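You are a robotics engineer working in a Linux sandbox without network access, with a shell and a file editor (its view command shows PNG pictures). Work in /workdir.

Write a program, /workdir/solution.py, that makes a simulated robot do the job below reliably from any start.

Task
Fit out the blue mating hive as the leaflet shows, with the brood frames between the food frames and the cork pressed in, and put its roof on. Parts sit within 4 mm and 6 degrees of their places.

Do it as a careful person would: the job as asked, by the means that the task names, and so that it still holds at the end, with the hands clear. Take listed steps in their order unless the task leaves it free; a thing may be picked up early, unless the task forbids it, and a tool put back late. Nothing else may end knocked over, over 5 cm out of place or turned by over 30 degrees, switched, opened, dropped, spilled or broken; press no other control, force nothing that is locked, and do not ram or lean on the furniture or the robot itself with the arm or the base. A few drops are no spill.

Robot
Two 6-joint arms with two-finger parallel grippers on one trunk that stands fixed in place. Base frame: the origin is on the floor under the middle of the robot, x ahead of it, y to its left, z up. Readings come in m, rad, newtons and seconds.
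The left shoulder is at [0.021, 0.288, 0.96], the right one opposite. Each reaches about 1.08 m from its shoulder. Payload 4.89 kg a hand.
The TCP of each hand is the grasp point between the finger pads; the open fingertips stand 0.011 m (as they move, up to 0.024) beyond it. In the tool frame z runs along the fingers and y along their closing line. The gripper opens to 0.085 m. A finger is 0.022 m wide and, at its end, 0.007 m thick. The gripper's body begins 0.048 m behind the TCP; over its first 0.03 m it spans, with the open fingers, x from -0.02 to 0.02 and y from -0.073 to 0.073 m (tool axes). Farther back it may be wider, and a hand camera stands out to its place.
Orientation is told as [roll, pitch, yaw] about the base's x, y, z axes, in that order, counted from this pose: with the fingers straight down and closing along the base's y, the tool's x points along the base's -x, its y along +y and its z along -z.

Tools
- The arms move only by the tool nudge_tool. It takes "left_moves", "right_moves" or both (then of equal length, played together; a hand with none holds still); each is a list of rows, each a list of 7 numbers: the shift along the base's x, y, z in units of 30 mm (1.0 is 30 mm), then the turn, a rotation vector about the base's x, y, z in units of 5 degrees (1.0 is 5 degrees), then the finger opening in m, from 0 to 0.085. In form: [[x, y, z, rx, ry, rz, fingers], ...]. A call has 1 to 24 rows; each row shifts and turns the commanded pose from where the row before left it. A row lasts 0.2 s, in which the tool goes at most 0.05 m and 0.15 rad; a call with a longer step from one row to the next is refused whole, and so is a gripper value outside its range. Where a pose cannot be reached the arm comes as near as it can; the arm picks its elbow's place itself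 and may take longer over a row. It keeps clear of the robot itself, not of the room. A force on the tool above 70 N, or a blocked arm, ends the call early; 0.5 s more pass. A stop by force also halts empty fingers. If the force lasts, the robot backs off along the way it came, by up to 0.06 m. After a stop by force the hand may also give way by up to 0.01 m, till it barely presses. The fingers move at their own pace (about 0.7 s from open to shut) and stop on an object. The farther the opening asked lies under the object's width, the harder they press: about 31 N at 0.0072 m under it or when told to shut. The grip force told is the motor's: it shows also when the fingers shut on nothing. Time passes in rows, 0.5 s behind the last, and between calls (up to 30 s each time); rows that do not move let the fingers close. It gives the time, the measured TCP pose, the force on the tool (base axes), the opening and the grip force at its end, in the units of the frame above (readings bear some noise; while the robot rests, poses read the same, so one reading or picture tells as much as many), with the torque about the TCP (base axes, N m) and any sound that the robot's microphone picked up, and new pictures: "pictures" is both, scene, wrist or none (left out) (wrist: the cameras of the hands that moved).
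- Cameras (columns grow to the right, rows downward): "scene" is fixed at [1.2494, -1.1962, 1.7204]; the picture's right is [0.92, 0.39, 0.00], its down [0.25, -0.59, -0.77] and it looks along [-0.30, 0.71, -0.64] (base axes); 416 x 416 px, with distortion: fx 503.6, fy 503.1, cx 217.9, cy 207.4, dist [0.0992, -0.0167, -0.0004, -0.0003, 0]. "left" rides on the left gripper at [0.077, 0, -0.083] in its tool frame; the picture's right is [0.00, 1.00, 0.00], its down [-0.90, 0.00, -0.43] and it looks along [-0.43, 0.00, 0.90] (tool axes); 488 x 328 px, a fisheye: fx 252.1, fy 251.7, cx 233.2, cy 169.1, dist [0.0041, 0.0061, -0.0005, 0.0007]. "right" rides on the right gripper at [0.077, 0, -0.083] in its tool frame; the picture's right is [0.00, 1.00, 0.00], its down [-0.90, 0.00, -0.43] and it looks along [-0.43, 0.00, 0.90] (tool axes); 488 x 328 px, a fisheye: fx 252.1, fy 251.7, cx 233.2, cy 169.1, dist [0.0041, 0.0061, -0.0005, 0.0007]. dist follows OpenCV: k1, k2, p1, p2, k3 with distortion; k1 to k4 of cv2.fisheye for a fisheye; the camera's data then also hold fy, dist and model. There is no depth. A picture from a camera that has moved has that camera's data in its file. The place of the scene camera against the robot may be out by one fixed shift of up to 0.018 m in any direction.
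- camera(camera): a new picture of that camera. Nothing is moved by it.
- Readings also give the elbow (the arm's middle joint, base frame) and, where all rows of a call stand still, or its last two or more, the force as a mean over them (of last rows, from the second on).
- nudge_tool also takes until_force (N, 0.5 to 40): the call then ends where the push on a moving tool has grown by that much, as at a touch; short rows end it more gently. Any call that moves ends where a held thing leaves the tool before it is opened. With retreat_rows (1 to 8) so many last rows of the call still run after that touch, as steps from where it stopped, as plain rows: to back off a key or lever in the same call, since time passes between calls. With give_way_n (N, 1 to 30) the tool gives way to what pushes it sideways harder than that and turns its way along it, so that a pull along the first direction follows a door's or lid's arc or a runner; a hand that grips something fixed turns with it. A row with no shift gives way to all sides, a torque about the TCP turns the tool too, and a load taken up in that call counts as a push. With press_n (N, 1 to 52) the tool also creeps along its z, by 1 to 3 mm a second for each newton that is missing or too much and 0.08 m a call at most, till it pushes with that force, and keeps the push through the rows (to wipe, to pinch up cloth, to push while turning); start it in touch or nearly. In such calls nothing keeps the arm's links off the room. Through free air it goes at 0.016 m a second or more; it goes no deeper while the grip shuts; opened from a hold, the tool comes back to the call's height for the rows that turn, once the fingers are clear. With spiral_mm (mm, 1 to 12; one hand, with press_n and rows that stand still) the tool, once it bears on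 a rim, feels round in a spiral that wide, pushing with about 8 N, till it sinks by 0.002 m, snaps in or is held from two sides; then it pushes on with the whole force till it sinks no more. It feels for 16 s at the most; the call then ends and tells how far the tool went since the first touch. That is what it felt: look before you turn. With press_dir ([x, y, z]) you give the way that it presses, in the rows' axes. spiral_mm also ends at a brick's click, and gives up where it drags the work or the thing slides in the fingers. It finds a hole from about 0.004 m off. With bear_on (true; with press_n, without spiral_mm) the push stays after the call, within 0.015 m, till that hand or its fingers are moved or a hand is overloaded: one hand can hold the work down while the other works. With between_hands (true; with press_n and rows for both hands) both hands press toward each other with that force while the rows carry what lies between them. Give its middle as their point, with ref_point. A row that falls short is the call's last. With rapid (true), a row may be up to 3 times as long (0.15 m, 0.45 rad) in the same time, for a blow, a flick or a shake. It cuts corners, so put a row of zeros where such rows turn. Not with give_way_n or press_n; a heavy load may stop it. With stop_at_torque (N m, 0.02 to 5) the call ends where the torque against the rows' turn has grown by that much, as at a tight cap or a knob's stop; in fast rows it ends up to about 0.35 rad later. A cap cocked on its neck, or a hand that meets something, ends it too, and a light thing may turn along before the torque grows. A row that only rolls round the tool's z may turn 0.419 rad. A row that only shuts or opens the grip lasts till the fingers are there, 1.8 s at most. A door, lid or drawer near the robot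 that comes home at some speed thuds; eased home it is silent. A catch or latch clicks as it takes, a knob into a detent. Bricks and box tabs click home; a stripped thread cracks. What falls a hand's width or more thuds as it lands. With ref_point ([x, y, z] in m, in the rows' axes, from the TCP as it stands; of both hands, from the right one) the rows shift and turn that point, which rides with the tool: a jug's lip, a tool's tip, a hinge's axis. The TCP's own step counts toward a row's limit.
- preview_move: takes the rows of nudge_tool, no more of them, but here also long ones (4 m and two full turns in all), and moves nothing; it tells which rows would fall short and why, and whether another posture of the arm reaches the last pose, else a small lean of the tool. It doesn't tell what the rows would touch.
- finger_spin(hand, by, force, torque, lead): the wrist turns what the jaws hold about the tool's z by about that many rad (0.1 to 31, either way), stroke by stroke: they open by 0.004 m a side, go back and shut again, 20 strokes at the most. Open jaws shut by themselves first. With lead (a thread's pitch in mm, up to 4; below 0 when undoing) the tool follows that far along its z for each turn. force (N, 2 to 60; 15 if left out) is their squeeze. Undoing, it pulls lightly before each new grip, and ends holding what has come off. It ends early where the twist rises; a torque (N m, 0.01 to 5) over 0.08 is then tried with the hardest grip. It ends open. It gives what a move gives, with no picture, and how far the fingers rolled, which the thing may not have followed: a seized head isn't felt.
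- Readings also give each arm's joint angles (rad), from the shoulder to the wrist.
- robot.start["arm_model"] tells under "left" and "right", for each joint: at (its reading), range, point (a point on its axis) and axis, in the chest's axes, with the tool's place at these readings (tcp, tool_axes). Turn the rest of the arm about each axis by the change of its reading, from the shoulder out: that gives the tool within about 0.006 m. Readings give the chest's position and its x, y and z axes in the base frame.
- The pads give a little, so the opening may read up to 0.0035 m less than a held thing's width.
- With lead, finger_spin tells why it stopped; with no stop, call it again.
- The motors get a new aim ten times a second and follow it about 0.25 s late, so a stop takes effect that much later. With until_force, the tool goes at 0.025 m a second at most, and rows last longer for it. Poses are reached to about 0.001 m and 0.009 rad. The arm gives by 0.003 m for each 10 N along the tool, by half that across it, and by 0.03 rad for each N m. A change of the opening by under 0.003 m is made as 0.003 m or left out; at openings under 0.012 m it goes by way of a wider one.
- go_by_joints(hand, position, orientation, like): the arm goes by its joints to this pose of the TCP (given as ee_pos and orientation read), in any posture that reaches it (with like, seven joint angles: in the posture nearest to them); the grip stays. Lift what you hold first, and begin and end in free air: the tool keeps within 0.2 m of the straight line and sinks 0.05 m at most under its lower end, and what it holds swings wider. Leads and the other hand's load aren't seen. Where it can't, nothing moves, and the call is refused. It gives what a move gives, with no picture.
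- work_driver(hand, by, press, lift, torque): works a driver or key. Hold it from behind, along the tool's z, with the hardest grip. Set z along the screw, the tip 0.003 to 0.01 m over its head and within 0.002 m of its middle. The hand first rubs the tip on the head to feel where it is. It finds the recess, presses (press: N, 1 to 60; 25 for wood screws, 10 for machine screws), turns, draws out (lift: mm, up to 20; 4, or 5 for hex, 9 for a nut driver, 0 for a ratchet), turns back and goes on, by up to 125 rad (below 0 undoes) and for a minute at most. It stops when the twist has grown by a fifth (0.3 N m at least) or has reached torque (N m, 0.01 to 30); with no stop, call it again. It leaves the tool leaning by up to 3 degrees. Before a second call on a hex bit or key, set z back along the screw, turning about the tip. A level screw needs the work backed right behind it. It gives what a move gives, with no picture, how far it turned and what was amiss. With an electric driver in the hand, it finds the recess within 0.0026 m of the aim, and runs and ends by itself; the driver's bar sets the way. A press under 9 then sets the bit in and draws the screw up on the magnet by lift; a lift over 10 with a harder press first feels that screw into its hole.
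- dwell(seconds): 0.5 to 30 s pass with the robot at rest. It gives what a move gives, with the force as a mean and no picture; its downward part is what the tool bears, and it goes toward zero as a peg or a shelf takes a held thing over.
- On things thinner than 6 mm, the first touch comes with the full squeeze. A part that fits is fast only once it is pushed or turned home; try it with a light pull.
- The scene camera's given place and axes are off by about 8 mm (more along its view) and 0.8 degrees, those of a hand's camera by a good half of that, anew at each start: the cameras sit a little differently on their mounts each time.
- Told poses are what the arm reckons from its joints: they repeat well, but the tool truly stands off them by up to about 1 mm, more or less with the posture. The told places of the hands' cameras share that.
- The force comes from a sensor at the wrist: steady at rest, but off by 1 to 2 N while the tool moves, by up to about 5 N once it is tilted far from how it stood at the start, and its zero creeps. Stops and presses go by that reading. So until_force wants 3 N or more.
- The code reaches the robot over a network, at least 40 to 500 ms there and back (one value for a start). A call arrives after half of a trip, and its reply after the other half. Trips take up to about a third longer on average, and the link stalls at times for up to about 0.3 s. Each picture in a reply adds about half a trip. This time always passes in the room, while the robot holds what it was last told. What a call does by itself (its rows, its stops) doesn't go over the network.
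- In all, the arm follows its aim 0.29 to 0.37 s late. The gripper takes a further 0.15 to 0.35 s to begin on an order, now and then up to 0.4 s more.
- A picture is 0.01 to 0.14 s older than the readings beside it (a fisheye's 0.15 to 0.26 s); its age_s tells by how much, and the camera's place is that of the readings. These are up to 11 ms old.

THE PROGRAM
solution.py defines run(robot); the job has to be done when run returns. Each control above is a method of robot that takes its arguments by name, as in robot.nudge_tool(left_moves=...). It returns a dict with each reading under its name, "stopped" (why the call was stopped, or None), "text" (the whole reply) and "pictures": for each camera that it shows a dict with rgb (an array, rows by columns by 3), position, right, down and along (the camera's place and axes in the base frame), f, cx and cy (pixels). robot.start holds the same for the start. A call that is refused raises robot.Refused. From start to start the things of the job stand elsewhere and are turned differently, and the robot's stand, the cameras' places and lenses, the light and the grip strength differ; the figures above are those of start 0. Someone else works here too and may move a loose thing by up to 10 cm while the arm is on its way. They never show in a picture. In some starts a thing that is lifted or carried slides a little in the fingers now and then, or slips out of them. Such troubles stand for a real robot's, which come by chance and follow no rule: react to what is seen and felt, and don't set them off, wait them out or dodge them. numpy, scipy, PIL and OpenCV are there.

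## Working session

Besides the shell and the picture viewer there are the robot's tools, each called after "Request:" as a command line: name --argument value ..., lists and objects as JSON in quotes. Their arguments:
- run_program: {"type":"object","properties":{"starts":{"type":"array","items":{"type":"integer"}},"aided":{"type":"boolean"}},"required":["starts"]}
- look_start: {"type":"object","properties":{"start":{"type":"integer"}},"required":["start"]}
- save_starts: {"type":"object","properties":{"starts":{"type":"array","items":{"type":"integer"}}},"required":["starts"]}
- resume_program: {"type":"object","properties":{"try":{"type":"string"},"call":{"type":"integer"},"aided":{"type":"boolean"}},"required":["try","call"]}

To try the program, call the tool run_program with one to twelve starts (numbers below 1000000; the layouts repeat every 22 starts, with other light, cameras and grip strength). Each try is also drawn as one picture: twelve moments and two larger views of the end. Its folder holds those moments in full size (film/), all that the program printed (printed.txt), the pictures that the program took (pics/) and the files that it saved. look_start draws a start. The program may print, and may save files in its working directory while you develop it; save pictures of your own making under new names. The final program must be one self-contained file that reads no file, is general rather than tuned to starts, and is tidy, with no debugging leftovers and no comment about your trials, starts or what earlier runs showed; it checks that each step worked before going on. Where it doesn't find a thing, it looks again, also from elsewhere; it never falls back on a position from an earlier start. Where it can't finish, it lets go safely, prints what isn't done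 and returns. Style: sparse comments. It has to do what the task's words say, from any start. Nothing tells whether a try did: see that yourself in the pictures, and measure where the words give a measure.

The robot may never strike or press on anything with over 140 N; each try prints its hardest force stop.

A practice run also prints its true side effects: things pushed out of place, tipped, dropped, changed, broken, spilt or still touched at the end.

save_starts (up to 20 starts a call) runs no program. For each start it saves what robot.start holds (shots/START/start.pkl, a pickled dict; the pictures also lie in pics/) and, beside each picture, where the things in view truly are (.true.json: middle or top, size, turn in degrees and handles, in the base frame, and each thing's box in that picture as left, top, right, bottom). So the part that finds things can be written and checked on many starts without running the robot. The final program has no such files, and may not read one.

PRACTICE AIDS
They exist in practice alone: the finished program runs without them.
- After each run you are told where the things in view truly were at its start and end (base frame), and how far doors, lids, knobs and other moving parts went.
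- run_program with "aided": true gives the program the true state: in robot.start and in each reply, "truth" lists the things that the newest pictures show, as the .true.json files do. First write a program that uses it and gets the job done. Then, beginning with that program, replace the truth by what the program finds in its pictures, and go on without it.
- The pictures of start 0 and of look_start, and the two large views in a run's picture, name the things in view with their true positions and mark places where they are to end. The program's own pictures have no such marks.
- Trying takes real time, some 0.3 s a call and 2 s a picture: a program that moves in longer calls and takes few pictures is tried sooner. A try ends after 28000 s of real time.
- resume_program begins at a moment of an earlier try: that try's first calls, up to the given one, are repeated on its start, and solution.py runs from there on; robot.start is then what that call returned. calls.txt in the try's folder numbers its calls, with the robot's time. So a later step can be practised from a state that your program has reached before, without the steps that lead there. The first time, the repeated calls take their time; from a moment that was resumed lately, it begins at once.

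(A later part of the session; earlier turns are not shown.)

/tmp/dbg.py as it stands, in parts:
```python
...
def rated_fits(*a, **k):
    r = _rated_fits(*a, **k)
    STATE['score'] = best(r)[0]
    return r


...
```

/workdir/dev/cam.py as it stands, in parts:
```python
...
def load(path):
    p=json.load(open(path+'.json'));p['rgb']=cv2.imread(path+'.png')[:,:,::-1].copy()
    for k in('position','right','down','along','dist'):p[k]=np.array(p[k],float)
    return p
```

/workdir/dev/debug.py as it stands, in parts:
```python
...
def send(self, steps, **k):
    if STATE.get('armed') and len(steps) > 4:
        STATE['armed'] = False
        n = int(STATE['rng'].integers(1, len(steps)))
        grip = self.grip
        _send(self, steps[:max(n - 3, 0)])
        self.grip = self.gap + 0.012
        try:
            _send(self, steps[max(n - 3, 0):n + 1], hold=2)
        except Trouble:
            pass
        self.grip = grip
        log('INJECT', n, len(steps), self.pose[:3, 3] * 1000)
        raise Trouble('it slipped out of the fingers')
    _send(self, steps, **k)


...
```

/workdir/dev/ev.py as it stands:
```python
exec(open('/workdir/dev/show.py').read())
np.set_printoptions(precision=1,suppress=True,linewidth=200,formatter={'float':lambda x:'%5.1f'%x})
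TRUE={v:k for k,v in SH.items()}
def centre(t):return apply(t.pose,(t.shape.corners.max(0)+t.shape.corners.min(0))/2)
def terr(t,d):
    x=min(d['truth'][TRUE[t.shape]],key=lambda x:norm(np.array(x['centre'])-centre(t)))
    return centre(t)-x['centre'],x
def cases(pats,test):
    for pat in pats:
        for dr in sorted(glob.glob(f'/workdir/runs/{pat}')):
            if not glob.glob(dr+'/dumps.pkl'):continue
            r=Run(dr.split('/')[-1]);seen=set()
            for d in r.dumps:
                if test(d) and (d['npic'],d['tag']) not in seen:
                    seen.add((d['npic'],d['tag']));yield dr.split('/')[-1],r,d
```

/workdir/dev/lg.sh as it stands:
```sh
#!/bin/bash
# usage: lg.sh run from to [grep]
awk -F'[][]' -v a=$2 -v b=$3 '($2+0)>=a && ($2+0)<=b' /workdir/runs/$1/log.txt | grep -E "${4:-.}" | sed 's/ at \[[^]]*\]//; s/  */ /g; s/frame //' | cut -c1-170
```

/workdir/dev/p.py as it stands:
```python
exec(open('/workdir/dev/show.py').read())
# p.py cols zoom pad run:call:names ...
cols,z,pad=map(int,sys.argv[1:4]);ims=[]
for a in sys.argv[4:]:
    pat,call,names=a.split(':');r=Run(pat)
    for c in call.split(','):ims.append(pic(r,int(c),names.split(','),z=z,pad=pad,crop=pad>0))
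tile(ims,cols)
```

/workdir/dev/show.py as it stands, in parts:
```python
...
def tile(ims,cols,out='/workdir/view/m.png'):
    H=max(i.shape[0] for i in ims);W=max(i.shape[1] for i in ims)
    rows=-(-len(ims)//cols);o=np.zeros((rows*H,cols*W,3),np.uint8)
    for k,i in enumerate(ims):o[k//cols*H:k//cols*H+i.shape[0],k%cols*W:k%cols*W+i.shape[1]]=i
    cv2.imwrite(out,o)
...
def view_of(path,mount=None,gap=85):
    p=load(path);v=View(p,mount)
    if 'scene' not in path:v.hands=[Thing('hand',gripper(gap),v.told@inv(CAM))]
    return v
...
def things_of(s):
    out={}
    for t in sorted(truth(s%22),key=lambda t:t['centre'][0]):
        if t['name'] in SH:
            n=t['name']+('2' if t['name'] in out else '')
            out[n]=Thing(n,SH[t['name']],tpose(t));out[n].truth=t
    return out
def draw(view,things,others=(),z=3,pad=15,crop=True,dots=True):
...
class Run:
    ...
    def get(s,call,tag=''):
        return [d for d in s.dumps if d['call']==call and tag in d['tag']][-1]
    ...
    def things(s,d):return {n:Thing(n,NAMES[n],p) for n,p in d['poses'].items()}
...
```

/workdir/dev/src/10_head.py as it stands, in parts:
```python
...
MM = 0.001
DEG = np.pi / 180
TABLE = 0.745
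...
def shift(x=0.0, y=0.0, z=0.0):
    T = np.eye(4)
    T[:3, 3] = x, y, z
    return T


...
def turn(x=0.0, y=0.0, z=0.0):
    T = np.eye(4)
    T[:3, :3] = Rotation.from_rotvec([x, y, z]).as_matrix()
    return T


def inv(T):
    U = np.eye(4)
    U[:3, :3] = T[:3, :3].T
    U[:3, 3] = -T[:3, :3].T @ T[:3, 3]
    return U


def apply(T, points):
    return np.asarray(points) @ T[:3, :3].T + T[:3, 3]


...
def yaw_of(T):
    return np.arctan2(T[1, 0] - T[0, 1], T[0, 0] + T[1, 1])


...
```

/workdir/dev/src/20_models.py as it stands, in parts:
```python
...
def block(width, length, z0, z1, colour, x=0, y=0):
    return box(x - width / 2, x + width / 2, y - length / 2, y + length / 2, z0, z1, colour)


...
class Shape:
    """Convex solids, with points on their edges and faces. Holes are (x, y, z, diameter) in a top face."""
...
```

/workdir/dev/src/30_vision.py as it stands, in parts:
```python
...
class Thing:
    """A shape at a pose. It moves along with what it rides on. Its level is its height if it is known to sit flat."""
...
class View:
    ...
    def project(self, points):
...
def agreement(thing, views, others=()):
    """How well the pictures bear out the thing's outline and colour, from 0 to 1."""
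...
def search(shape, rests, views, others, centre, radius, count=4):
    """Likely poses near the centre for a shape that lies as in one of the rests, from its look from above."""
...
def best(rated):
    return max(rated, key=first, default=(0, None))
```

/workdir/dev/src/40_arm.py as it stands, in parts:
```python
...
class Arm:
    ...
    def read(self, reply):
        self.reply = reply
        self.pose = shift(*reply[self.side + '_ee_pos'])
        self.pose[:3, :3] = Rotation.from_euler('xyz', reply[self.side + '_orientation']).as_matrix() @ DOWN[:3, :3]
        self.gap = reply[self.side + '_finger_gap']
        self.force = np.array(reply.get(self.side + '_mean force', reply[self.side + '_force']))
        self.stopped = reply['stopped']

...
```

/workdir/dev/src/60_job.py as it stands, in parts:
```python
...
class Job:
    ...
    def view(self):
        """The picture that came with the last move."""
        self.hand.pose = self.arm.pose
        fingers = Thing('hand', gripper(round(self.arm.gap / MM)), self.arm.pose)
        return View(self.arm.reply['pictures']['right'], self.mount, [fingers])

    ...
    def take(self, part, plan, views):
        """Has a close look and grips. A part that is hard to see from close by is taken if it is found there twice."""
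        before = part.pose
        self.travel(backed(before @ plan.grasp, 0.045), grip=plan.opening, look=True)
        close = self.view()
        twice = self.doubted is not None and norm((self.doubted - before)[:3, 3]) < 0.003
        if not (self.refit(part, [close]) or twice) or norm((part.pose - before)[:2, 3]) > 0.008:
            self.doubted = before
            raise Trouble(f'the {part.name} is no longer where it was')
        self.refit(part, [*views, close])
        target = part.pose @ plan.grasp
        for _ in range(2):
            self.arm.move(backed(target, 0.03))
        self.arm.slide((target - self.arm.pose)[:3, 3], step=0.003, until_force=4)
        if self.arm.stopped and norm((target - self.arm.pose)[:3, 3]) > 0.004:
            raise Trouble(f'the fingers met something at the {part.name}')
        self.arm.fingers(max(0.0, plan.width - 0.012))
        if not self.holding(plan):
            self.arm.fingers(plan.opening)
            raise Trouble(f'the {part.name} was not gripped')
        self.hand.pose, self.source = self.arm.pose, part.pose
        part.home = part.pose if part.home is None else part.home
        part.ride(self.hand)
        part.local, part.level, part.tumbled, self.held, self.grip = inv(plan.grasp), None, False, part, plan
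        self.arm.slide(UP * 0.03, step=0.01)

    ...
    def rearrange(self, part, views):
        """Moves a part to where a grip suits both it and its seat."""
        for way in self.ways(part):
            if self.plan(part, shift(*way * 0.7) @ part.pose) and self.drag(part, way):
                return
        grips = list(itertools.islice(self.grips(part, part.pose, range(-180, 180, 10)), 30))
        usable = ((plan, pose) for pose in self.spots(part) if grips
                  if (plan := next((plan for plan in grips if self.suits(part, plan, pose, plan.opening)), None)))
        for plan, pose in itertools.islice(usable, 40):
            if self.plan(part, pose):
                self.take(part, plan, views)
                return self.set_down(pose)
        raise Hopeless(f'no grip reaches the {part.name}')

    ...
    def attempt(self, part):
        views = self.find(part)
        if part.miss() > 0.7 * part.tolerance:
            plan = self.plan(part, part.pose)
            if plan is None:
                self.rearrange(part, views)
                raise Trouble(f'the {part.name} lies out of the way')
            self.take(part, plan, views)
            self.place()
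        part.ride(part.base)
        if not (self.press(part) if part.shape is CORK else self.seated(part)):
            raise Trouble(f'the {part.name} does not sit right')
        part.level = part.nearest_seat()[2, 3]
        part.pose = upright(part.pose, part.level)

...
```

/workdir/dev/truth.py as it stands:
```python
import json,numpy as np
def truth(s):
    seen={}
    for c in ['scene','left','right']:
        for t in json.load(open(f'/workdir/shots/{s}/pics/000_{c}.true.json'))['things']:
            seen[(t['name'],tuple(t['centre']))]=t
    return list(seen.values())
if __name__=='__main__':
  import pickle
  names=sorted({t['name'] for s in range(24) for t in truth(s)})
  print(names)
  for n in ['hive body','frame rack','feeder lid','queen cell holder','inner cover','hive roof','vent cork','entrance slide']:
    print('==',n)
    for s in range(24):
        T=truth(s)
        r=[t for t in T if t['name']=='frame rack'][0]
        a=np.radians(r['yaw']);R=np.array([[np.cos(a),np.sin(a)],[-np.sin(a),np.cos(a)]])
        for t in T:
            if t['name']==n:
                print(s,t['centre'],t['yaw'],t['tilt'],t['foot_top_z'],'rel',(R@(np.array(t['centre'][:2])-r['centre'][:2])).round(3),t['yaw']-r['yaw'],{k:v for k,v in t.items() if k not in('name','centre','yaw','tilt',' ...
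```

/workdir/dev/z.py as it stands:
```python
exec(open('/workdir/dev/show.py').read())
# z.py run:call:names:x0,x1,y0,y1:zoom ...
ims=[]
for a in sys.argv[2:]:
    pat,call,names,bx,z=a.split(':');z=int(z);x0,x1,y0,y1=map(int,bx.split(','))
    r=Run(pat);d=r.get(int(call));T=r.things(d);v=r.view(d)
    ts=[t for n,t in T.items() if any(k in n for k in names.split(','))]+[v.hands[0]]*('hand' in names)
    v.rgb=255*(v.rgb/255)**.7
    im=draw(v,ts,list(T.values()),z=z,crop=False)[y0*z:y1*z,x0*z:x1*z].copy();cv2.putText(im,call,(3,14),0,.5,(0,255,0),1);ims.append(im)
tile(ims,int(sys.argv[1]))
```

```bash
cd /workdir; python3 dev/sum.py 022 | sed 's/it slipped out of the fingers/slip/g; s/lies out of the way/oow/g; s/is no longer where it was/gone/g; s/no grip reaches the/NOGRIP/g; s/the //g; s/ frame//g'
```

```text
022_start18 |ensl INJ@16 <<slip@16>> found@32(e2,t88) noplan <<<NOGRIP entrance slide@32>>> |fe INJ@41 <<slip@41>> found@56(e2,t90) noplan <<<NOGRIP feeder@56>>> noplan <<<NOGRIP feeder lid@57>>> |quex -0 |fibrfr INJ@85 <<slip@85>> found@135(e6,t43) noplan <<<NOGRIP first brood@135>>> |sebrfr 4 5 5 -0 |fifofr INJ@176 <<slip@176>> found@193(e1,t87) noplan <<<NOGRIP first food@193>>> |sefofr 0 |inco INJ@223 <<slip@223>> found@238(e2,t0) |inco 2 found@265(e1,t0) |quceho INJ@274 <<slip@274>> found@289(e1,t90) noplan <<queen cell holder was not gripped@296>> noplan |quceho <<slip@306>> found@321(e2,t73) noplan |quceho -123 setdown@335 <<queen cell holder oow@335>> |quceho -1 |co INJ@364 <<slip@364>> found@378(e8,t180) <<cork gone@380>> noplan <<arm did not get where it was sent@384>> noplan <<arm did not get where it was sent@388>> noplan |co <<slip@398>> found@417(e3,t90) noplan <<<NOGRIP cork@417>>> |ro INJ@429 <<slip@429>> found@444(e21,t143) noplan <<<NOGRIP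 roof@444>>> FAILED
022_start2 |ensl INJ@15 <<slip@15>> found@61(e1,t90) noplan <<<NOGRIP entrance slide@61>>> |fe 5 4 -0 |feli INJ@97 <<slip@97>> found@112(e0,t0) |feli 1 |quex 0 |fibrfr 3 5 6 0 |sebrfr INJ@184 <<slip@184>> found@198(e307,t0) noplan <<<NOGRIP second brood@198>>> <<slip@205>> found@223(e2,t0) |fifofr 0 |sefofr 0 |inco 2 2 2 2 1 |quceho 8 8 9 8 8 -0 |co INJ@337 <<slip@337>> found@367(e1638,t0) noplan OOR@369 OOR@370 <<cork was not gripped@373>> found@424(e1634,t0) <<cork was not gripped@431>> found@479(e1561,t0) <<cork gone@481>> found@529(e1551,t0) noplan <<cork gone@530>> found@579(e1558,t0) <<cork gone@581>> found@630(e1555,t0) noplan <<cork gone@632>> found@678(e1561,t0) noplan <<cork gone@680>> found@724(e1585,t0) <<cork was not gripped@730>> found@778(e1589,t0) noplan <<cork gone@779>> <<<cork gone@779>>> |ro 8 DONE
022_start3 |ensl 25 |fe 1 |feli 0 |quex 1 |fibrfr -0 |sebrfr -1 |fifofr 1 |sefofr INJ@145 <<slip@145>> found@162(e1,t89) noplan <<<NOGRIP second food@162>>> |inco INJ@172 <<slip@172>> found@188(e1,t4) |inco -0 |quceho INJ@213 <<slip@213>> |quceho -2 |co INJ@246 <<slip@246>> found@283(e1,t180) noplan <<<NOGRIP cork@283>>> noplan drag <<roof oow@291>> |ro 1 DONE
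022_start6 |ensl 24 |fe -0 |feli 10 1 |quex INJ@77 <<slip@77>> found@92(e278,t76) noplan <<<NOGRIP queen excluder@92>>> |fibrfr 28 28 -1 |sebrfr -1 |fifofr INJ@149 <<slip@149>> found@165(e0,t0) |fifofr <<slip@172>> found@188(e1,t89) noplan drag <<first food oow@193>> |fifofr <<hive is not in sight@207>> 1 -50 -50 -53 -50 -51 -50 -50 -49 setdown@240 found@273(e1,t147) noplan <<<NOGRIP first food@273>>> found@284(e1,t0) <<slip@290>> found@307(e2,t0) |sefofr -0 |inco INJ@334 <<slip@334>> found@378(e804,t0) <<inner cover gone@379>> <<<inner cover was not found@422>>> found@432(e1,t73) noplan <<<NOGRIP queen cell holder@432>>> noplan <<<NOGRIP cork@433>>> noplan <<<NOGRIP roof@437>>> FAILED
022_start8 |ensl 24 NS@24 <<entrance slide does not sit right@24>> found@79(e158,t21) noplan <<<NOGRIP entrance slide@79>>> found@88(e2,t0) |fe 0 |feli 1 |quex INJ@129 <<slip@129>> <<fingers met something at queen excluder@139>> <<fingers met something at queen excluder@146>> <<fingers met something at queen excluder@153>> <<fingers met something at queen excluder@160>> <<fingers met something at queen excluder@167>> found@181(e2,t0) |quex -0 |fibrfr -1 |sebrfr -0 |fifofr 0 |sefofr 0 |inco INJ@279 <<slip@279>> |inco 3 3 4 3 2 |quceho -1 |co INJ@344 <<slip@344>> found@358(e5,t0) |co 6 -1 pF <<cork does not sit right@384>> found@426(e4,t30) <<slip@431>> found@447(e29,t75) noplan <<<NOGRIP cork@447>>> |ro INJ@460 <<slip@460>> OOR@463 found@507(e759,t164) noplan <<<NOGRIP roof@507>>> FAILED
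022_start9 found@15(e2,t0) |ensl 25 NS@33 <<entrance slide does not sit right@33>> found@46(e2,t79) noplan <<entrance slide was not gripped@53>> noplan <<entrance slide was not gripped@63>> noplan <<entrance slide was not gripped@73>> noplan <<entrance slide was not gripped@83>> noplan <<entrance slide was not gripped@92>> found@103(e2,t82) noplan <<entrance slide was not gripped@110>> noplan <<entrance slide was not gripped@119>> noplan <<entrance slide was not gripped@128>> noplan <<entrance slide was not gripped@137>> <<<entrance slide was not gripped@137>>> found@146(e1,t0) |fe 2 |feli 5 2 found@195(e271,t0) noplan <<<NOGRIP queen excluder@195>>> found@204(e2,t0) |fibrfr -1 found@229(e2,t0) |sebrfr -2 found@255(e2,t0) |fifofr 4 -0 found@285(e2,t0) |sefofr -1 |inco 3 4 2 5 3 4 2 found@359(e2,t0) |quceho INJ@368 <<slip@368>> found@382(e2,t180) noplan <<<NOGRIP queen cell holder@382>>> found@393(e2,t0) |co 4 pT |ro 2 DONE
```

```bash
cd /workdir; dev/lg.sh 022_start8 5 34 | cut -c1-140; dev/lg.sh 022_start9 0 34 | cut -c1-140 | grep -v "match [^e]"; python3 dev/p.py 3 3 40 022_start8:17,23,24:slide,hive 022_start9:25,28,31:slide 2>&1 | tail -3
```

```text
[5] mount [-3.9 4.4 -3.8 -0.1 0. -0.1] yaw -47.1 tilt 0.0 | err [ 0.3 1. -0.1] dyaw -0.1 truetilt 0
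[6] match rack True score 0.16 yaw -44.5 tilt 0.0 | err [ 13.4 -11.7 1.1] dyaw 0.5 truetilt 0
[6] match rack True score 0.22 yaw -44.5 tilt 0.0 | err [0.6 0.8 1.3] dyaw 0.5 truetilt 0
[6] match entrance slide True score 0.34 yaw -43.5 tilt 0.1 | err [0.6 1.1 1.4] dyaw 1.5 truetilt 0
[6] match feeder False score 0.29 unknown
[6] match feeder lid True score 0.54 yaw -110.9 tilt 2.3 | err [ 2.6 1.2 -3.7] dyaw 1.1 truetilt 0
[6] match queen excluder True score 0.51 yaw -44.8 tilt 0.5 | err [-0.2 1.8 2.9] dyaw 0.2 truetilt 0
[6] match first brood True score 0.45 yaw -44.4 tilt 0.2 | err [1.1 2.8 0.8] dyaw 0.6 truetilt 0
[6] match second brood True score 0.43 yaw -44.0 tilt 0.2 | err [0.6 3. 0.4] dyaw 1.0 truetilt 0
[6] match first food True score 0.45 yaw -44.3 tilt 0.6 | err [-1. 1.4 2.5] dyaw 0.7 truetilt 0
[6] match second food True score 0.35 yaw -44.1 tilt 0.2 | err [-0.1 0.6 2.2] dyaw 0.9 truetilt 0
[6] match inner cover True score 0.59 yaw -48.5 tilt 0.9 | err [2.8 3.3 1.7] dyaw 0.5 truetilt 0
[6] match queen cell holder True score 0.46 yaw 0.0 tilt 0.0 | err [ 2.8 1.6 -0. ] dyaw -73.0 truetilt 0
[6] match cork True score 0.60 yaw 0.1 tilt 0.0 | err [0.4 0.4 0.5] dyaw 45.1 truetilt 0
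[6] match roof True score 0.47 yaw 42.3 tilt 3.6 | err [1.6 3.5 0.1] dyaw 0.3 truetilt 3
[7] match entrance slide True score 0.42 yaw -45.1 tilt 0.2 | err [-0.5 2. 1.2] dyaw -0.1 truetilt 0
[7] plan entrance slide w 28 grasp yaw 90 lean 0 tip [ 0. -7. 53.] seat yaw 0 0.1s
[8] match entrance slide True score 0.64 yaw -44.7 tilt 0.3 | err [0.1 1.8 0.6] dyaw 0.3 truetilt 0
[8] match entrance slide True score 0.55 yaw -45.1 tilt 0.4 | err [0.3 1.9 0.2] dyaw -0.1 truetilt 0
[13] fetched entrance slide True gap 28.1
[14] hold score 0.40 gap 28.1 slip [3.1 0.2 8.1] [ 0. -31.9 -0. ] 5.5s yaw -47.1 tilt 36.0 | err [14.4 14.2 4.6] dyaw -0.1 truetilt 4
[14] match hive True score 0.47 yaw -47.1 tilt 0.1 | err [0.7 1.5 0.3] dyaw -0.1 truetilt 0
[17] hold score 0.31 gap 28.1 slip [2.8 0.5 8. ] [ 0.1 -31.9 -0.1] 6.2s yaw -46.7 tilt 12.8 | err [14.7 14.3 -3.8] dyaw 0.3 truetilt 19
[17] match hive True score 0.29 yaw -47.1 tilt 0.0 | err [ 0.6 2.1 -0.2] dyaw -0.1 truetilt 0
[17] match hive False score 0.03 yaw -47.1 tilt 0.0 | err [ 0.6 2.1 -0.2] dyaw -0.1 truetilt 0
[19] lower stopped False part-seat [ 0.1 1. 24. ] force [-1.3 1.2 -0.8]
[22] match hive True score 0.28 yaw -47.0 tilt 0.0 | err [0.4 1.9 0.1] dyaw -0.0 truetilt 0
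[22] match entrance slide False score 0.06 yaw -47.1 tilt 13.1 | err [ 3.9 4.7 24.3] dyaw -1.1 truetilt 21
[23] match hive True score 0.41 yaw -47.0 tilt 0.1 | err [0.3 1.8 0.3] dyaw -0.0 truetilt 0
[23] match entrance slide False score 0.08 yaw -47.1 tilt 13.0 | err [ 3.9 4.6 24.5] dyaw -1.1 truetilt 21
[24] match hive True score 0.42 yaw -47.1 tilt 0.1 | err [0.4 1.8 0.4] dyaw -0.1 truetilt 0
[24] match entrance slide False score 0.07 yaw -47.1 tilt 13.0 | err [ 3.9 4.6 24.7] dyaw -1.1 truetilt 21
[24] NOT SEATED entrance slide 26.8 [ 0.1 1. 24. ]
[24] attempt TROUBLE the entrance slide does not sit right
[26] match hive True score 0.36 yaw -47.0 tilt 0.2 | err [0.3 1.1 0.5] dyaw -0.0 truetilt 0
[27] match entrance slide False score 0.05 yaw -47.1 tilt 12.9 | err [ 3.8 3.9 24.8] dyaw -1.1 truetilt 21
[31] rummage entrance slide r0.2 n3 51s 
[31] 0.36 True yaw 136.8 tilt 21.2 | err [ -31.5 -129.9 -7.9] dyaw 2.8 truetilt 21 
[31] 0.36 True yaw 18.7 tilt 171.8 | err [ -42.2 -119.3 -7.7] dyaw 64.7 truetilt 21
[5] mount [-0.8 3.4 -5.3 0.1 0.6 0.2] yaw -84.5 tilt 0.0 | err [-2. -0.7 -0.1] dyaw -0.5 truetilt 0
[6] match entrance slide False score 0.00 unknown
[11] rummage entrance slide r0.35 n4 128s 
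[11] 0.64 False yaw -44.7 tilt 0.2 | err [-2.1 -0.7 0.7] dyaw 0.3 truetilt 0 
[11] 0.59 True yaw -44.7 tilt 0.6 | err [-2. -0.8 0.9] dyaw 0.3 truetilt 0
[15] rummage entrance slide r0.03 n4 17s 
[15] 0.60 False yaw -44.3 tilt 0.5 | err [-2.1 -0.8 -0.6] dyaw 0.7 truetilt 0 
[15] 0.54 True yaw -44.4 tilt 0.7 | err [-2.1 -0.9 -0.6] dyaw 0.6 truetilt 0
[15] found entrance slide False yaw -44.3 tilt 0.5 | err [-2.1 -0.8 -0.6] dyaw 0.7 truetilt 0
[15] plan entrance slide w 28 grasp yaw 90 lean 0 tip [ 0. -7. 53.] seat yaw 0 0.2s
[17] match entrance slide True score 0.66 yaw -44.9 tilt 0.3 | err [-2.1 -0.4 -0.9] dyaw 0.1 truetilt 0
[17] match entrance slide True score 0.56 yaw -44.5 tilt 0.3 | err [-2.2 -0.6 -0.7] dyaw 0.5 truetilt 0
[22] fetched entrance slide True gap 28.1
[23] hold score 0.39 gap 28.1 slip [ 3.1 -0.1 8.2] [ -0.1 -31.8 0.1] 4.3s yaw -84.4 tilt 35.8 | err [17.1 2.4 2.2] dyaw 0.6 truetilt 5
[26] hold score 0.16 gap 28.1 slip [ 3.1 -0.1 8.2] [ -0.1 -31.8 0.1] 6.1s yaw -84.4 tilt 12.9 | err [16.8 2.2 -4.4] dyaw 0.6 truetilt 18
[28] lower stopped False part-seat [ 0.1 1. 24.8] force [-0.1 0.2 0.1]
[31] match entrance slide False score 0.04 yaw -84.5 tilt 13.3 | err [41.1 14.8 58.7] dyaw 43.5 truetilt 79
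[32] match entrance slide False score 0.03 yaw -84.5 tilt 13.3 | err [41.1 14.8 59. ] dyaw 43.5 truetilt 79
[33] match entrance slide False score 0.03 yaw -84.5 tilt 13.2 | err [41.3 14.7 59.1] dyaw 43.5 truetilt 79
[33] NOT SEATED entrance slide 27.5 [ 0.1 1. 24.8]
[33] attempt TROUBLE the entrance slide does not sit right
  File "<string>", line 65, in pic
  File "<string>", line 57, in get
IndexError: list index out of range
```

```bash
cd /workdir; dev/lg.sh 022_start9 6 11 | cut -c1-140 | grep "rack"; dev/lg.sh 022_start9 184 196 | cut -c1-140;  python3 dev/z.py 3 022_start8:14:slide:150,330,110,320:3 022_start9:23:slide:150,330,110,320:3 021_start7:15:slide:150,330,110,320:3 2>&1 | tail -3
```

```text
[6] match rack False score 0.06 yaw -44.8 tilt 0.0 | err [-3.3 34.2 0. ] dyaw 0.2 truetilt 0
[6] match rack False score 0.13 yaw -44.8 tilt 0.0 | err [-3.3 34.2 0. ] dyaw 0.2 truetilt 0
[11] match rack False score 0.07 yaw -44.8 tilt 0.0 | err [-3.3 34.2 0. ] dyaw 0.2 truetilt 0
[11] match rack True score 0.22 yaw -44.9 tilt 0.2 | err [-1.5 -1.4 -0. ] dyaw 0.1 truetilt 0
[184] match hive True score 0.37 yaw -84.9 tilt 0.0 | err [-1.4 -0.6 -0. ] dyaw 0.1 truetilt 0
[184] match feeder lid True score 0.48 yaw -84.2 tilt 1.6 | err [-2. -0.3 1.5] dyaw 0.8 truetilt 0
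[184] SEATED feeder lid 1.7 [-0.7 0.1 0.2]
[189] match rack True score 0.33 yaw -45.0 tilt 0.2 | err [-1.7 -1.2 -0.6] dyaw -0.0 truetilt 0
[189] rummage queen excluder r0.35 n4 54s 
[189] 0.45 True yaw 136.5 tilt 151.5 | err [246.4 53.4 -16.1] dyaw 1.5 truetilt 0 
[189] 0.38 True yaw 117.5 tilt 155.4 | err [228.1 71. -5.2] dyaw -17.5 truetilt 0
[195] rummage queen excluder r0.03 n4 20s 
[195] 0.37 True yaw -158.6 tilt 156.5 | err [271.2 41.4 -8.6] dyaw 66.4 truetilt 0 
[195] 0.36 True yaw -141.3 tilt 1.6 | err [266.2 48.2 -9.7] dyaw 83.7 truetilt 0
[195] found queen excluder True yaw -158.6 tilt 156.5 | err [271.2 41.4 -8.6] dyaw 66.4 truetilt 0
[195] plan NONE queen excluder 0.0s
[195] attempt HOPELESS no grip reaches the queen excluder
[195] install HOPELESS no grip reaches the queen excluder
```

View /workdir/view/m.png

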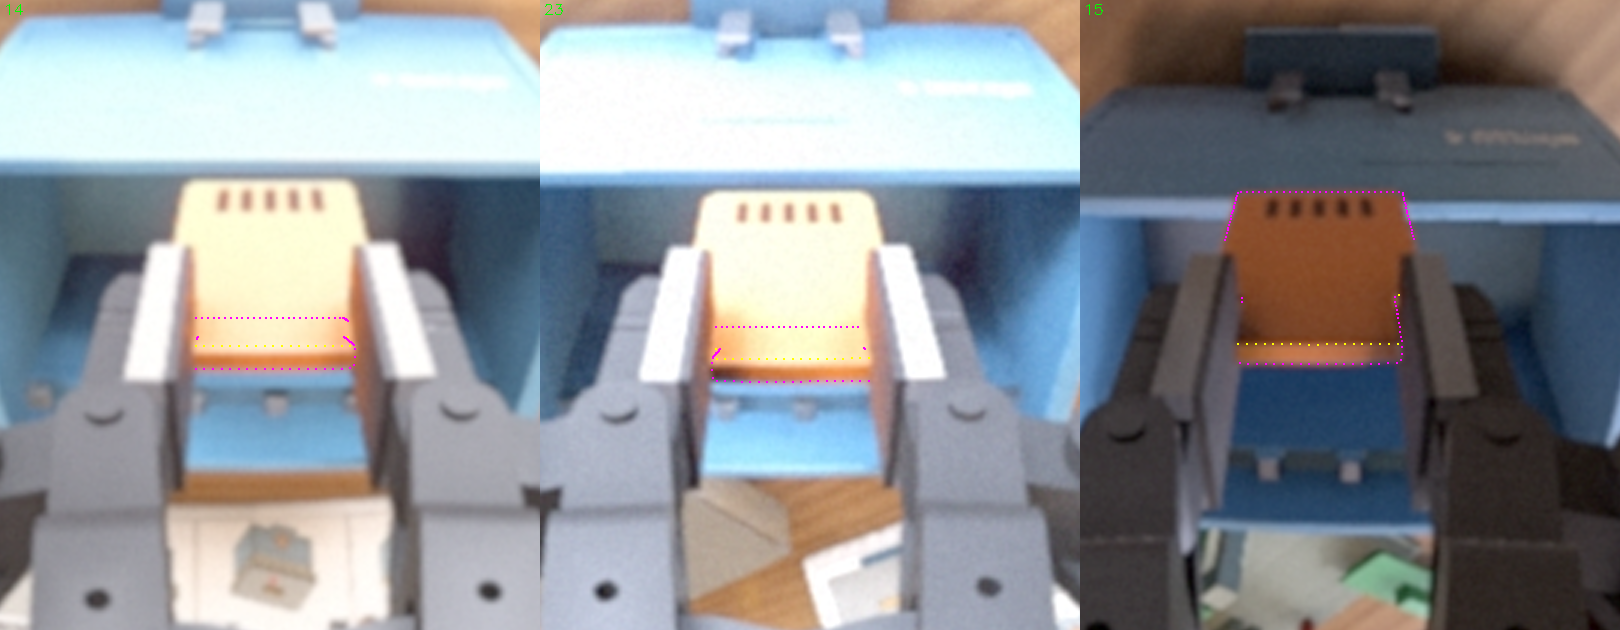

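```bash
cd /workdir; cat > /tmp/a.py <<'E'
exec(open('/workdir/dev/ev.py').read())
for pat,c in (('022_start8',14),('022_start9',23),('022_start9',26)):
    r=Run(pat);v=r.view(r.get(c));
    for y in (180,200,215,228):
        p=v.rgb[y-1:y+2,236:244].mean((0,1));print(pat,y,p,cv2.cvtColor(p[None,None],cv2.COLOR_RGB2HSV)[0,0],v.likeness[4,y,240])
E
python3 /tmp/a.py; python3 dev/p.py 2 2 0 022_start9:6:rack 022_start8:6:rack
```

```text
022_start8 180 [244.2 223.5 181.5] [ 40.2   0.3 244.2] 0.6073354
022_start8 200 [254.8 252.9 199.8] [ 57.9   0.2 254.8] 0.064178176
022_start8 215 [254.7 242.4 188.6] [ 48.8   0.3 254.7] 0.87798536
022_start8 228 [234.3 145.8  92.7] [ 22.5   0.6 234.3] 1.0
022_start9 180 [230.9 201.5 166.2] [ 32.8   0.3 230.9] 0.00092272245
022_start9 200 [253.2 253.3 225.0] [ 60.1   0.1 253.3] 0.0003253388
022_start9 215 [254.6 254.7 208.0] [ 60.1   0.2 254.7] 0.012934015
022_start9 228 [254.6 252.8 190.0] [ 58.4   0.3 254.6] 0.056916602
022_start9 180 [224.5 196.1 175.9] [ 25.0   0.2 224.5] 9.421848e-10
022_start9 200 [254.0 253.7 235.4] [ 59.1   0.1 254.0] 2.7237764e-05
022_start9 215 [253.9 253.9 229.6] [ 60.0   0.1 253.9] 0.0010555306
022_start9 228 [254.7 247.1 221.5] [ 46.3   0.1 254.7] 0.02766675
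```

View /workdir/view/m.png

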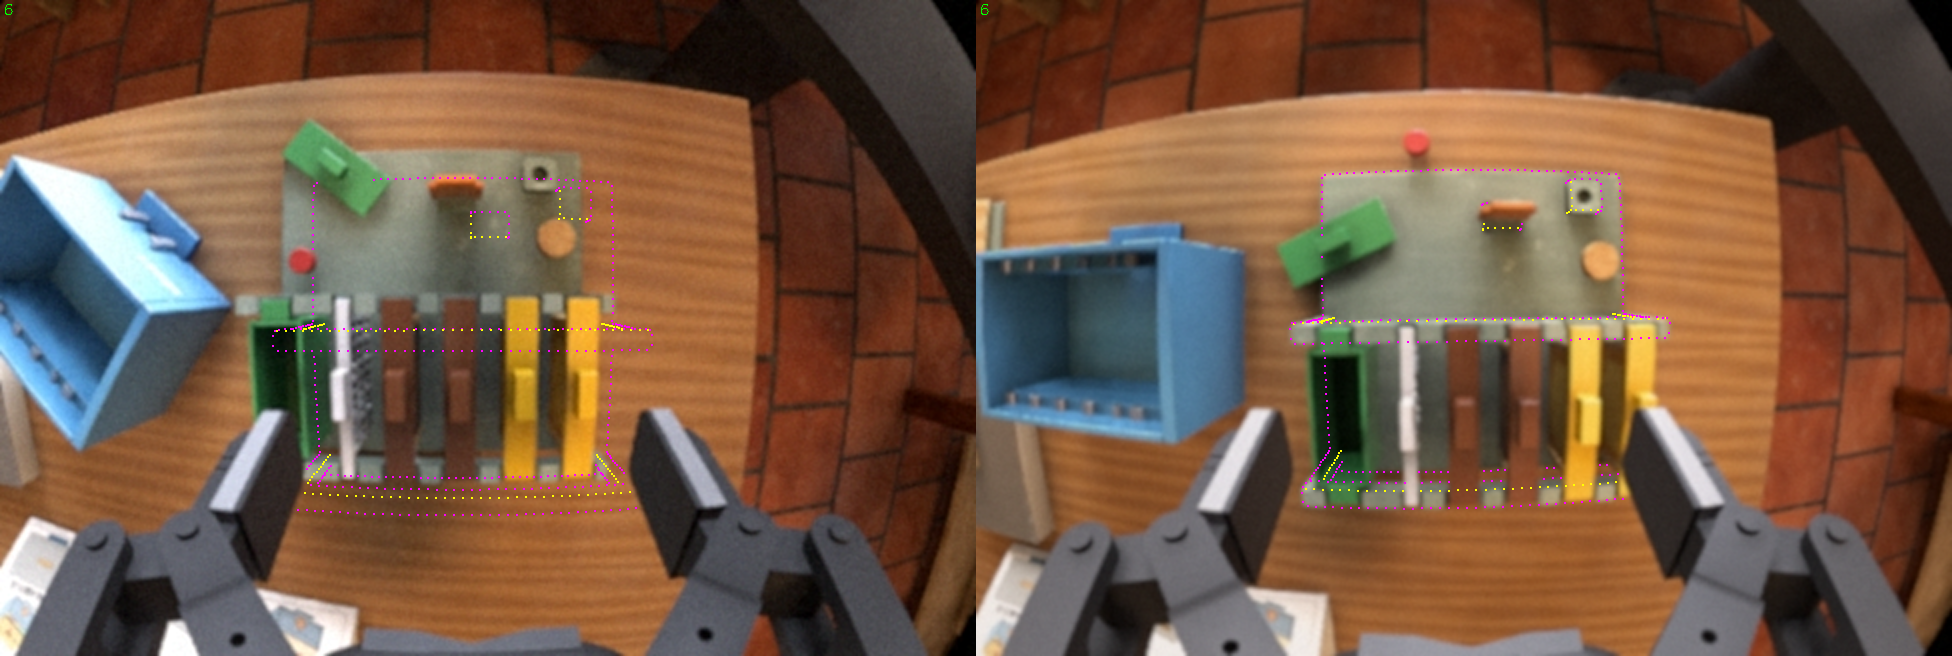

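```bash
cd /workdir; cat > /tmp/a.py <<'E'
exec(open('/workdir/dev/show.py').read())
ims=[]
for n in (0,2,5,7,9,14,18,21):
    f=glob.glob(f'/workdir/shots/{n}/pics/*scene.png')[0];ims.append(cv2.imread(f)[40:340,40:416])
tile(ims,4)
E
python3 /tmp/a.py; python3 -c "
import json,glob
print({t['name'] for f in glob.glob('/workdir/shots/*/pics/*.true.json') for t in (lambda j:j if isinstance(j,list) else j.get('things',j.get('truth',[])))(json.load(open(f)))})"
```

```text
{'vent cork', 'hive body', 'frame feeder', 'inner cover', 'frame rack', 'hive roof', 'queen cell holder', 'food frame', 'entrance slide', 'yellow t-shirt', 'feeder lid', 'brood frame', 'queen excluder'}
```

View /workdir/view/m.png

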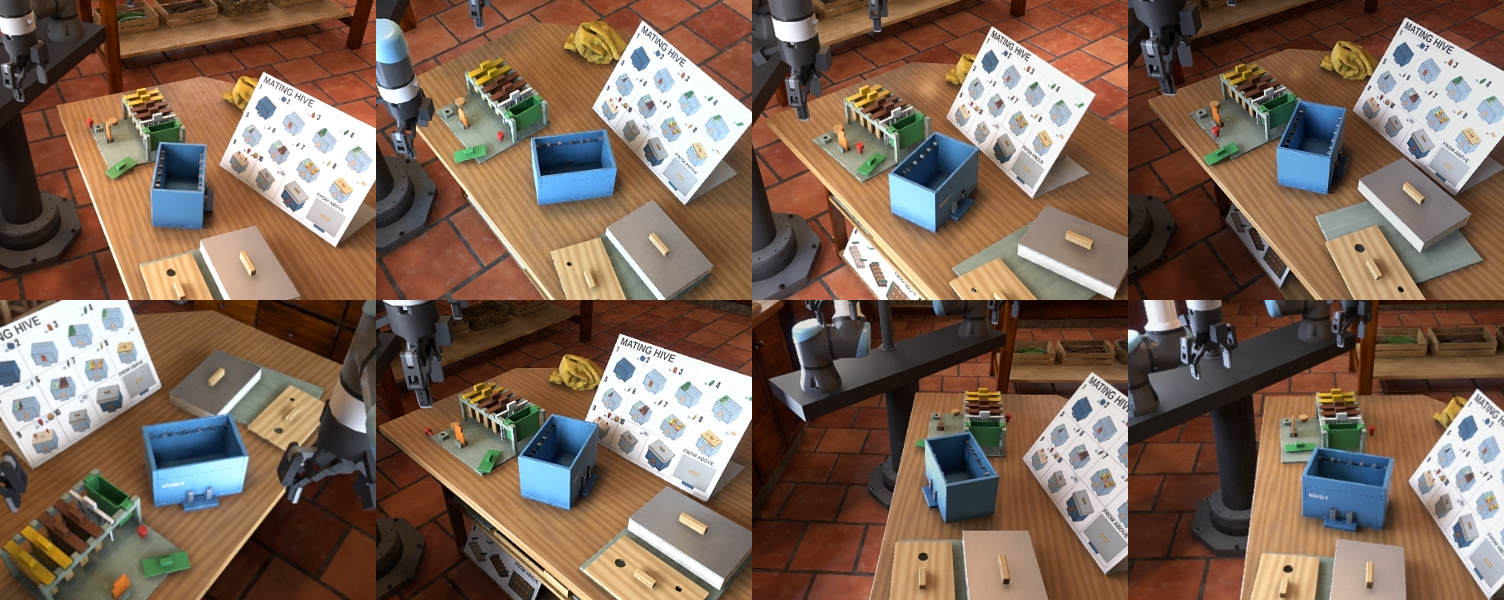

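```bash
cd /workdir; cat > /tmp/a.py <<'E'
exec(open('/workdir/dev/show.py').read())
from scipy.optimize import least_squares
for n,uv in ((5,[(236,176),(321,238),(390,107),(282,65)]),(14,[(579-376+40,423-300+40),(702-376+40,499-300+40),(749-376+40,370-300+40),(618-376+40,334-300+40)]),(7,[(1349-1128+40,124+40),(1457-1128+40,196+40),None,(1402-1128+40,18+40)])):
    v=view_of(glob.glob(f'/workdir/shots/{n}/pics/*scene.png')[0][:-4])
    def res(p):
        x,y,a,w,h,b=p;P=apply(shift(x,y,TABLE)@turn(z=a),[[-w/2,0,0],[w/2,0,0],[w/2,b,h],[-w/2,b,h]])
        U=v.project(P).astype(float);return np.concatenate([U[i]-u for i,u in enumerate(uv) if u])
    r=least_squares(res,[.9,-.1,-.8,.35,.26,.1],diff_step=1e-3);print(n,r.x*[1000,1000,57.3,1000,1000,1000],r.fun)
    T=things_of(n);print(apply(inv(T['frame rack'].pose),[*r.x[:2],TABLE])*1000)
E
python3 /tmp/a.py
```

```text
5 [ 897.6  -258.32  -40.65  325.05  295.96  174.28] [-2.    1.9   1.93 -1.55 -1.82  2.36  1.94 -2.82]
[341.06 145.19   0.  ]
14 [1034.82 -225.19  -45.7   395.47  276.41  117.29] [ 2.42  6.12 -5.05 -7.1   5.33  5.71 -3.28 -4.69]
[371.24 222.47   0.  ]
7 [1063.73 -108.33  -43.86  382.    276.92  171.56] [0. 0. 0. 0. 0. 0.]
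[379.9  238.88   0.  ]
```

```bash
cd /workdir; cat > /tmp/a.py <<'E'
exec(open('/workdir/dev/ev.py').read())
def card(w,h,b):
    low,high,c=block(w,3,0,h,'grey');return Shape([(low,high+[0,b*MM,0],c)],pitch=8)
ims=[]
for pat in ('021_start5','021_start14','022_start2','021_start7'):
    r=Run(pat);d=r.dumps[0];sc=view_of(sorted(glob.glob(r.dir+'/pics/*scene.png'))[0][:-4])
    V=[view_of(f,d['mount']) for f,_ in r.pics[1:6]];T=r.things(d);S=card(380,277,165)
    G=search(S,[shift(z=TABLE)],[sc,*V],[T['hive']],T['hive'].middle,0.5,4)
    R=rated_fits(Thing('',S),G,V,[T['hive']],(30,30,1,.1,.1,10),reaches=(12,8,4,3));s,P=best(R)
    print(pat,[round(x[0],2) for x in R],P[:3,3]*1000,yaw_of(P)/DEG)
    t=Thing('',S,P)
    ims+=[draw(v,[t],z=1,crop=False) for v in (sc,V[0],V[2])]
tile([i[:328] for i in ims],3)
E
python3 /tmp/a.py
```

```text
021_start5 [np.float64(0.06), np.float64(0.05), np.float64(0.08), np.float64(0.05)] [1012.6 -160.4 744.9] 81.53211787567817
021_start14 [np.float64(0.11), np.float64(0.8), np.float64(0.07), np.float64(0.07)] [1019.9 -236.0 747.5] -46.00077918947772
022_start2 [np.float64(0.06), np.float64(0.04), np.float64(0.02), np.float64(0.02)] [1213.5  23.4 745.0] 133.3596229850863
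021_start7 [np.float64(0.08), np.float64(0.09), np.float64(0.76), np.float64(0.24)] [1070.9 -51.1 745.9] -50.67232867909
```

View /workdir/view/m.png

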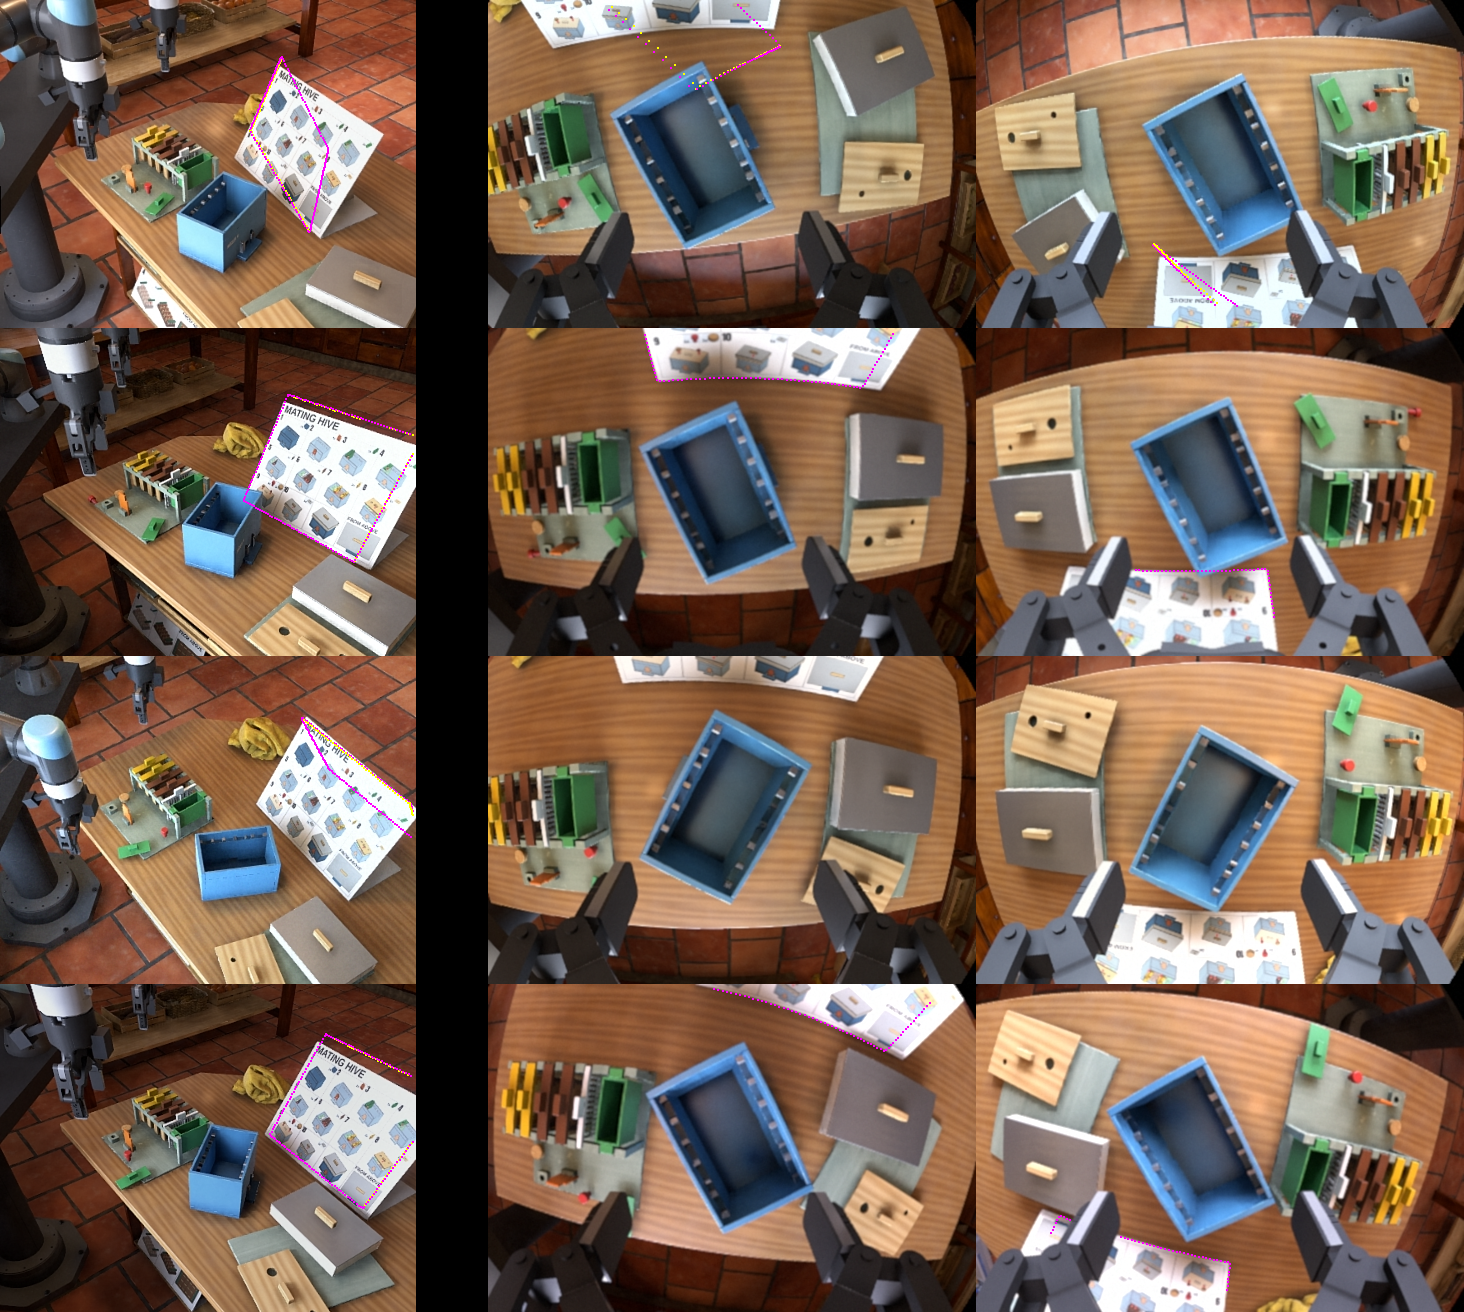

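```bash
cd /workdir; cat > /tmp/a.py <<'E'
exec(open('/workdir/dev/ev.py').read())
def card(w,h,b):
    low,high,c=block(w,3,0,h,'grey');return Shape([(low,high+[0,b*MM,0],c)],pitch=8)
import time
for dr in sorted(glob.glob('/workdir/runs/02[012]*'))[::2]:
    pat=dr.split('/')[-1]
    r=Run(pat);d=r.dumps[0];sc=view_of(sorted(glob.glob(r.dir+'/pics/*scene.png'))[0][:-4])
    V=[view_of(f,d['mount']) for f,_ in r.pics[1:6]];T=r.things(d);S=card(420,265,135);t=time.time()
    G=search(S,[shift(z=TABLE)],[sc,*V],[T['hive']],T['hive'].middle,0.5,4)
    R=rated_fits(Thing('',S),G,V,[T['hive']],(30,30,1,.1,.1,10),reaches=(12,8,4,3));s,P=best(R)
    L=inv(T['rack'].pose)@P
    print(pat,np.round([x[0]*100 for x in R]),L[:3,3]*1000,round(yaw_of(L)/DEG),'%.2f %.1fs'%(agreement(Thing('',S,P),[sc]),time.time()-t))
E
python3 /tmp/a.py
```

```text
020_start0 [ 82.0  61.0  50.0  59.0] [411.2 259.5   0.2] 18 0.32 2.9s
020_start17 [ 14.0  14.0  90.0  19.0] [320.3 227.6   1.6] -16 0.25 3.0s
020_start20 [ 92.0  54.0  92.0  18.0] [289.4 265.0   0.8] -9 0.16 2.9s
020_start5 [ 12.0  10.0   6.0  19.0] [275.2 348.6  -0.2] 124 0.17 3.1s
021_start0 [ 83.0  61.0  29.0  58.0] [407.3 253.7   1.1] 19 0.32 2.5s
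021_start14 [ 83.0  52.0  51.0  50.0] [389.2 197.8   1.5] -2 0.48 2.5s
021_start5 [ 12.0  10.0  19.0   6.0] [237.1 367.7   0.0] 124 0.18 2.8s
022_start18 [ 16.0  25.0  26.0  14.0] [279.1 339.6  -0.1] 156 0.19 2.4s
022_start3 [ 24.0  16.0  17.0  20.0] [354.3 413.8  -0.0] 148 0.17 2.8s
022_start8 [ 63.0  82.0  56.0  72.0] [330.7 259.3  -0.3] 0 0.24 2.4s
```

```bash
cd /workdir; sed -i 's/G=search(S,\[shift(z=TABLE)\],\[sc,\*V\],\[T\[.hive.\]\],T\[.hive.\].middle,0.5,4)/G=search(S,[shift(z=TABLE)],V,[T["hive"]],T["hive"].middle,0.5,8)/; s/\[::2\]:/:/' /tmp/a.py; python3 /tmp/a.py
```

```text
020_start0 [ 12.0  13.0  13.0  14.0  15.0  12.0  48.0  82.0] [411.2 259.5   0.2] 18 0.32 3.0s
020_start1 [ 12.0  11.0  81.0  12.0  14.0   9.0  14.0   7.0] [278.7 271.5   1.3] -17 0.23 2.9s
020_start17 [ 33.0  25.0  34.0  23.0  35.0  22.0  17.0  18.0] [267.2 249.3  -0.3] 167 0.14 2.8s
020_start2 [ 32.0  13.0  33.0  14.0   9.0  68.0  16.0  74.0] [321.2 253.9   0.6] -4 0.15 3.5s
020_start20 [ 23.0  24.0  25.0  92.0  18.0  20.0  61.0  17.0] [289.4 265.0   0.8] -9 0.16 3.0s
020_start4 [ 21.0  21.0  22.0  23.0  18.0  17.0  27.0  18.0] [533.8 -107.0  -0.3] 93 0.06 2.9s
020_start5 [ 13.0   8.0  11.0  24.0  12.0  12.0  16.0  13.0] [402.5 180.6  -0.9] 170 0.15 2.9s
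020_start7 [ 20.0  20.0  21.0  17.0  22.0  14.0  11.0  18.0] [250.4 292.7  -1.1] 177 0.14 2.7s
021_start0 [ 14.0  11.0  12.0  11.0  12.0  59.0  14.0  13.0] [399.4 251.1   0.9] 19 0.31 2.3s
021_start1 [ 12.0  11.0  82.0  14.0  12.0   8.0   9.0   7.0] [264.9 271.4   2.1] -16 0.22 2.8s
021_start14 [ 26.0  26.0  25.0  25.0  14.0  12.0  12.0  11.0] [517.2  28.0   0.2] 88 0.08 3.1s
021_start19 [ 33.0  35.0  12.0  13.0  15.0  12.0  29.0  13.0] [331.8 177.2   0.7] 160 0.25 3.3s
021_start5 [ 13.0  11.0   8.0  10.0  12.0  13.0  16.0  12.0] [369.2 198.0   0.1] 173 0.15 3.1s
021_start7 [ 21.0  20.0  21.0  18.0  22.0  13.0  83.0  10.0] [375.5 296.1   1.5] -4 0.42 3.0s
022_start18 [ 19.0  84.0  19.0  84.0   6.0   8.0  36.0  44.0] [323.3 214.8   1.1] 16 0.10 3.1s
022_start2 [ 32.0  33.0  13.0  13.0  16.0  68.0  34.0   9.0] [381.9 265.9   0.7] -4 0.19 3.2s
022_start3 [ 11.0  11.0   6.0   6.0   6.0  52.0   9.0  75.0] [449.4 294.4   0.2] 12 0.14 2.7s
022_start6 [ 19.0  18.0  14.0  15.0   9.0  18.0  13.0  20.0] [498.5 231.9   0.2] 176 0.10 2.6s
022_start8 [ 41.0  42.0  39.0  37.0  82.0  37.0  36.0  82.0] [330.7 259.3  -0.3] 0 0.24 2.0s
022_start9 [ 48.0  45.0  47.0  38.0  44.0  28.0  90.0  47.0] [311.1 246.4   2.1] -7 0.09 2.8s
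```

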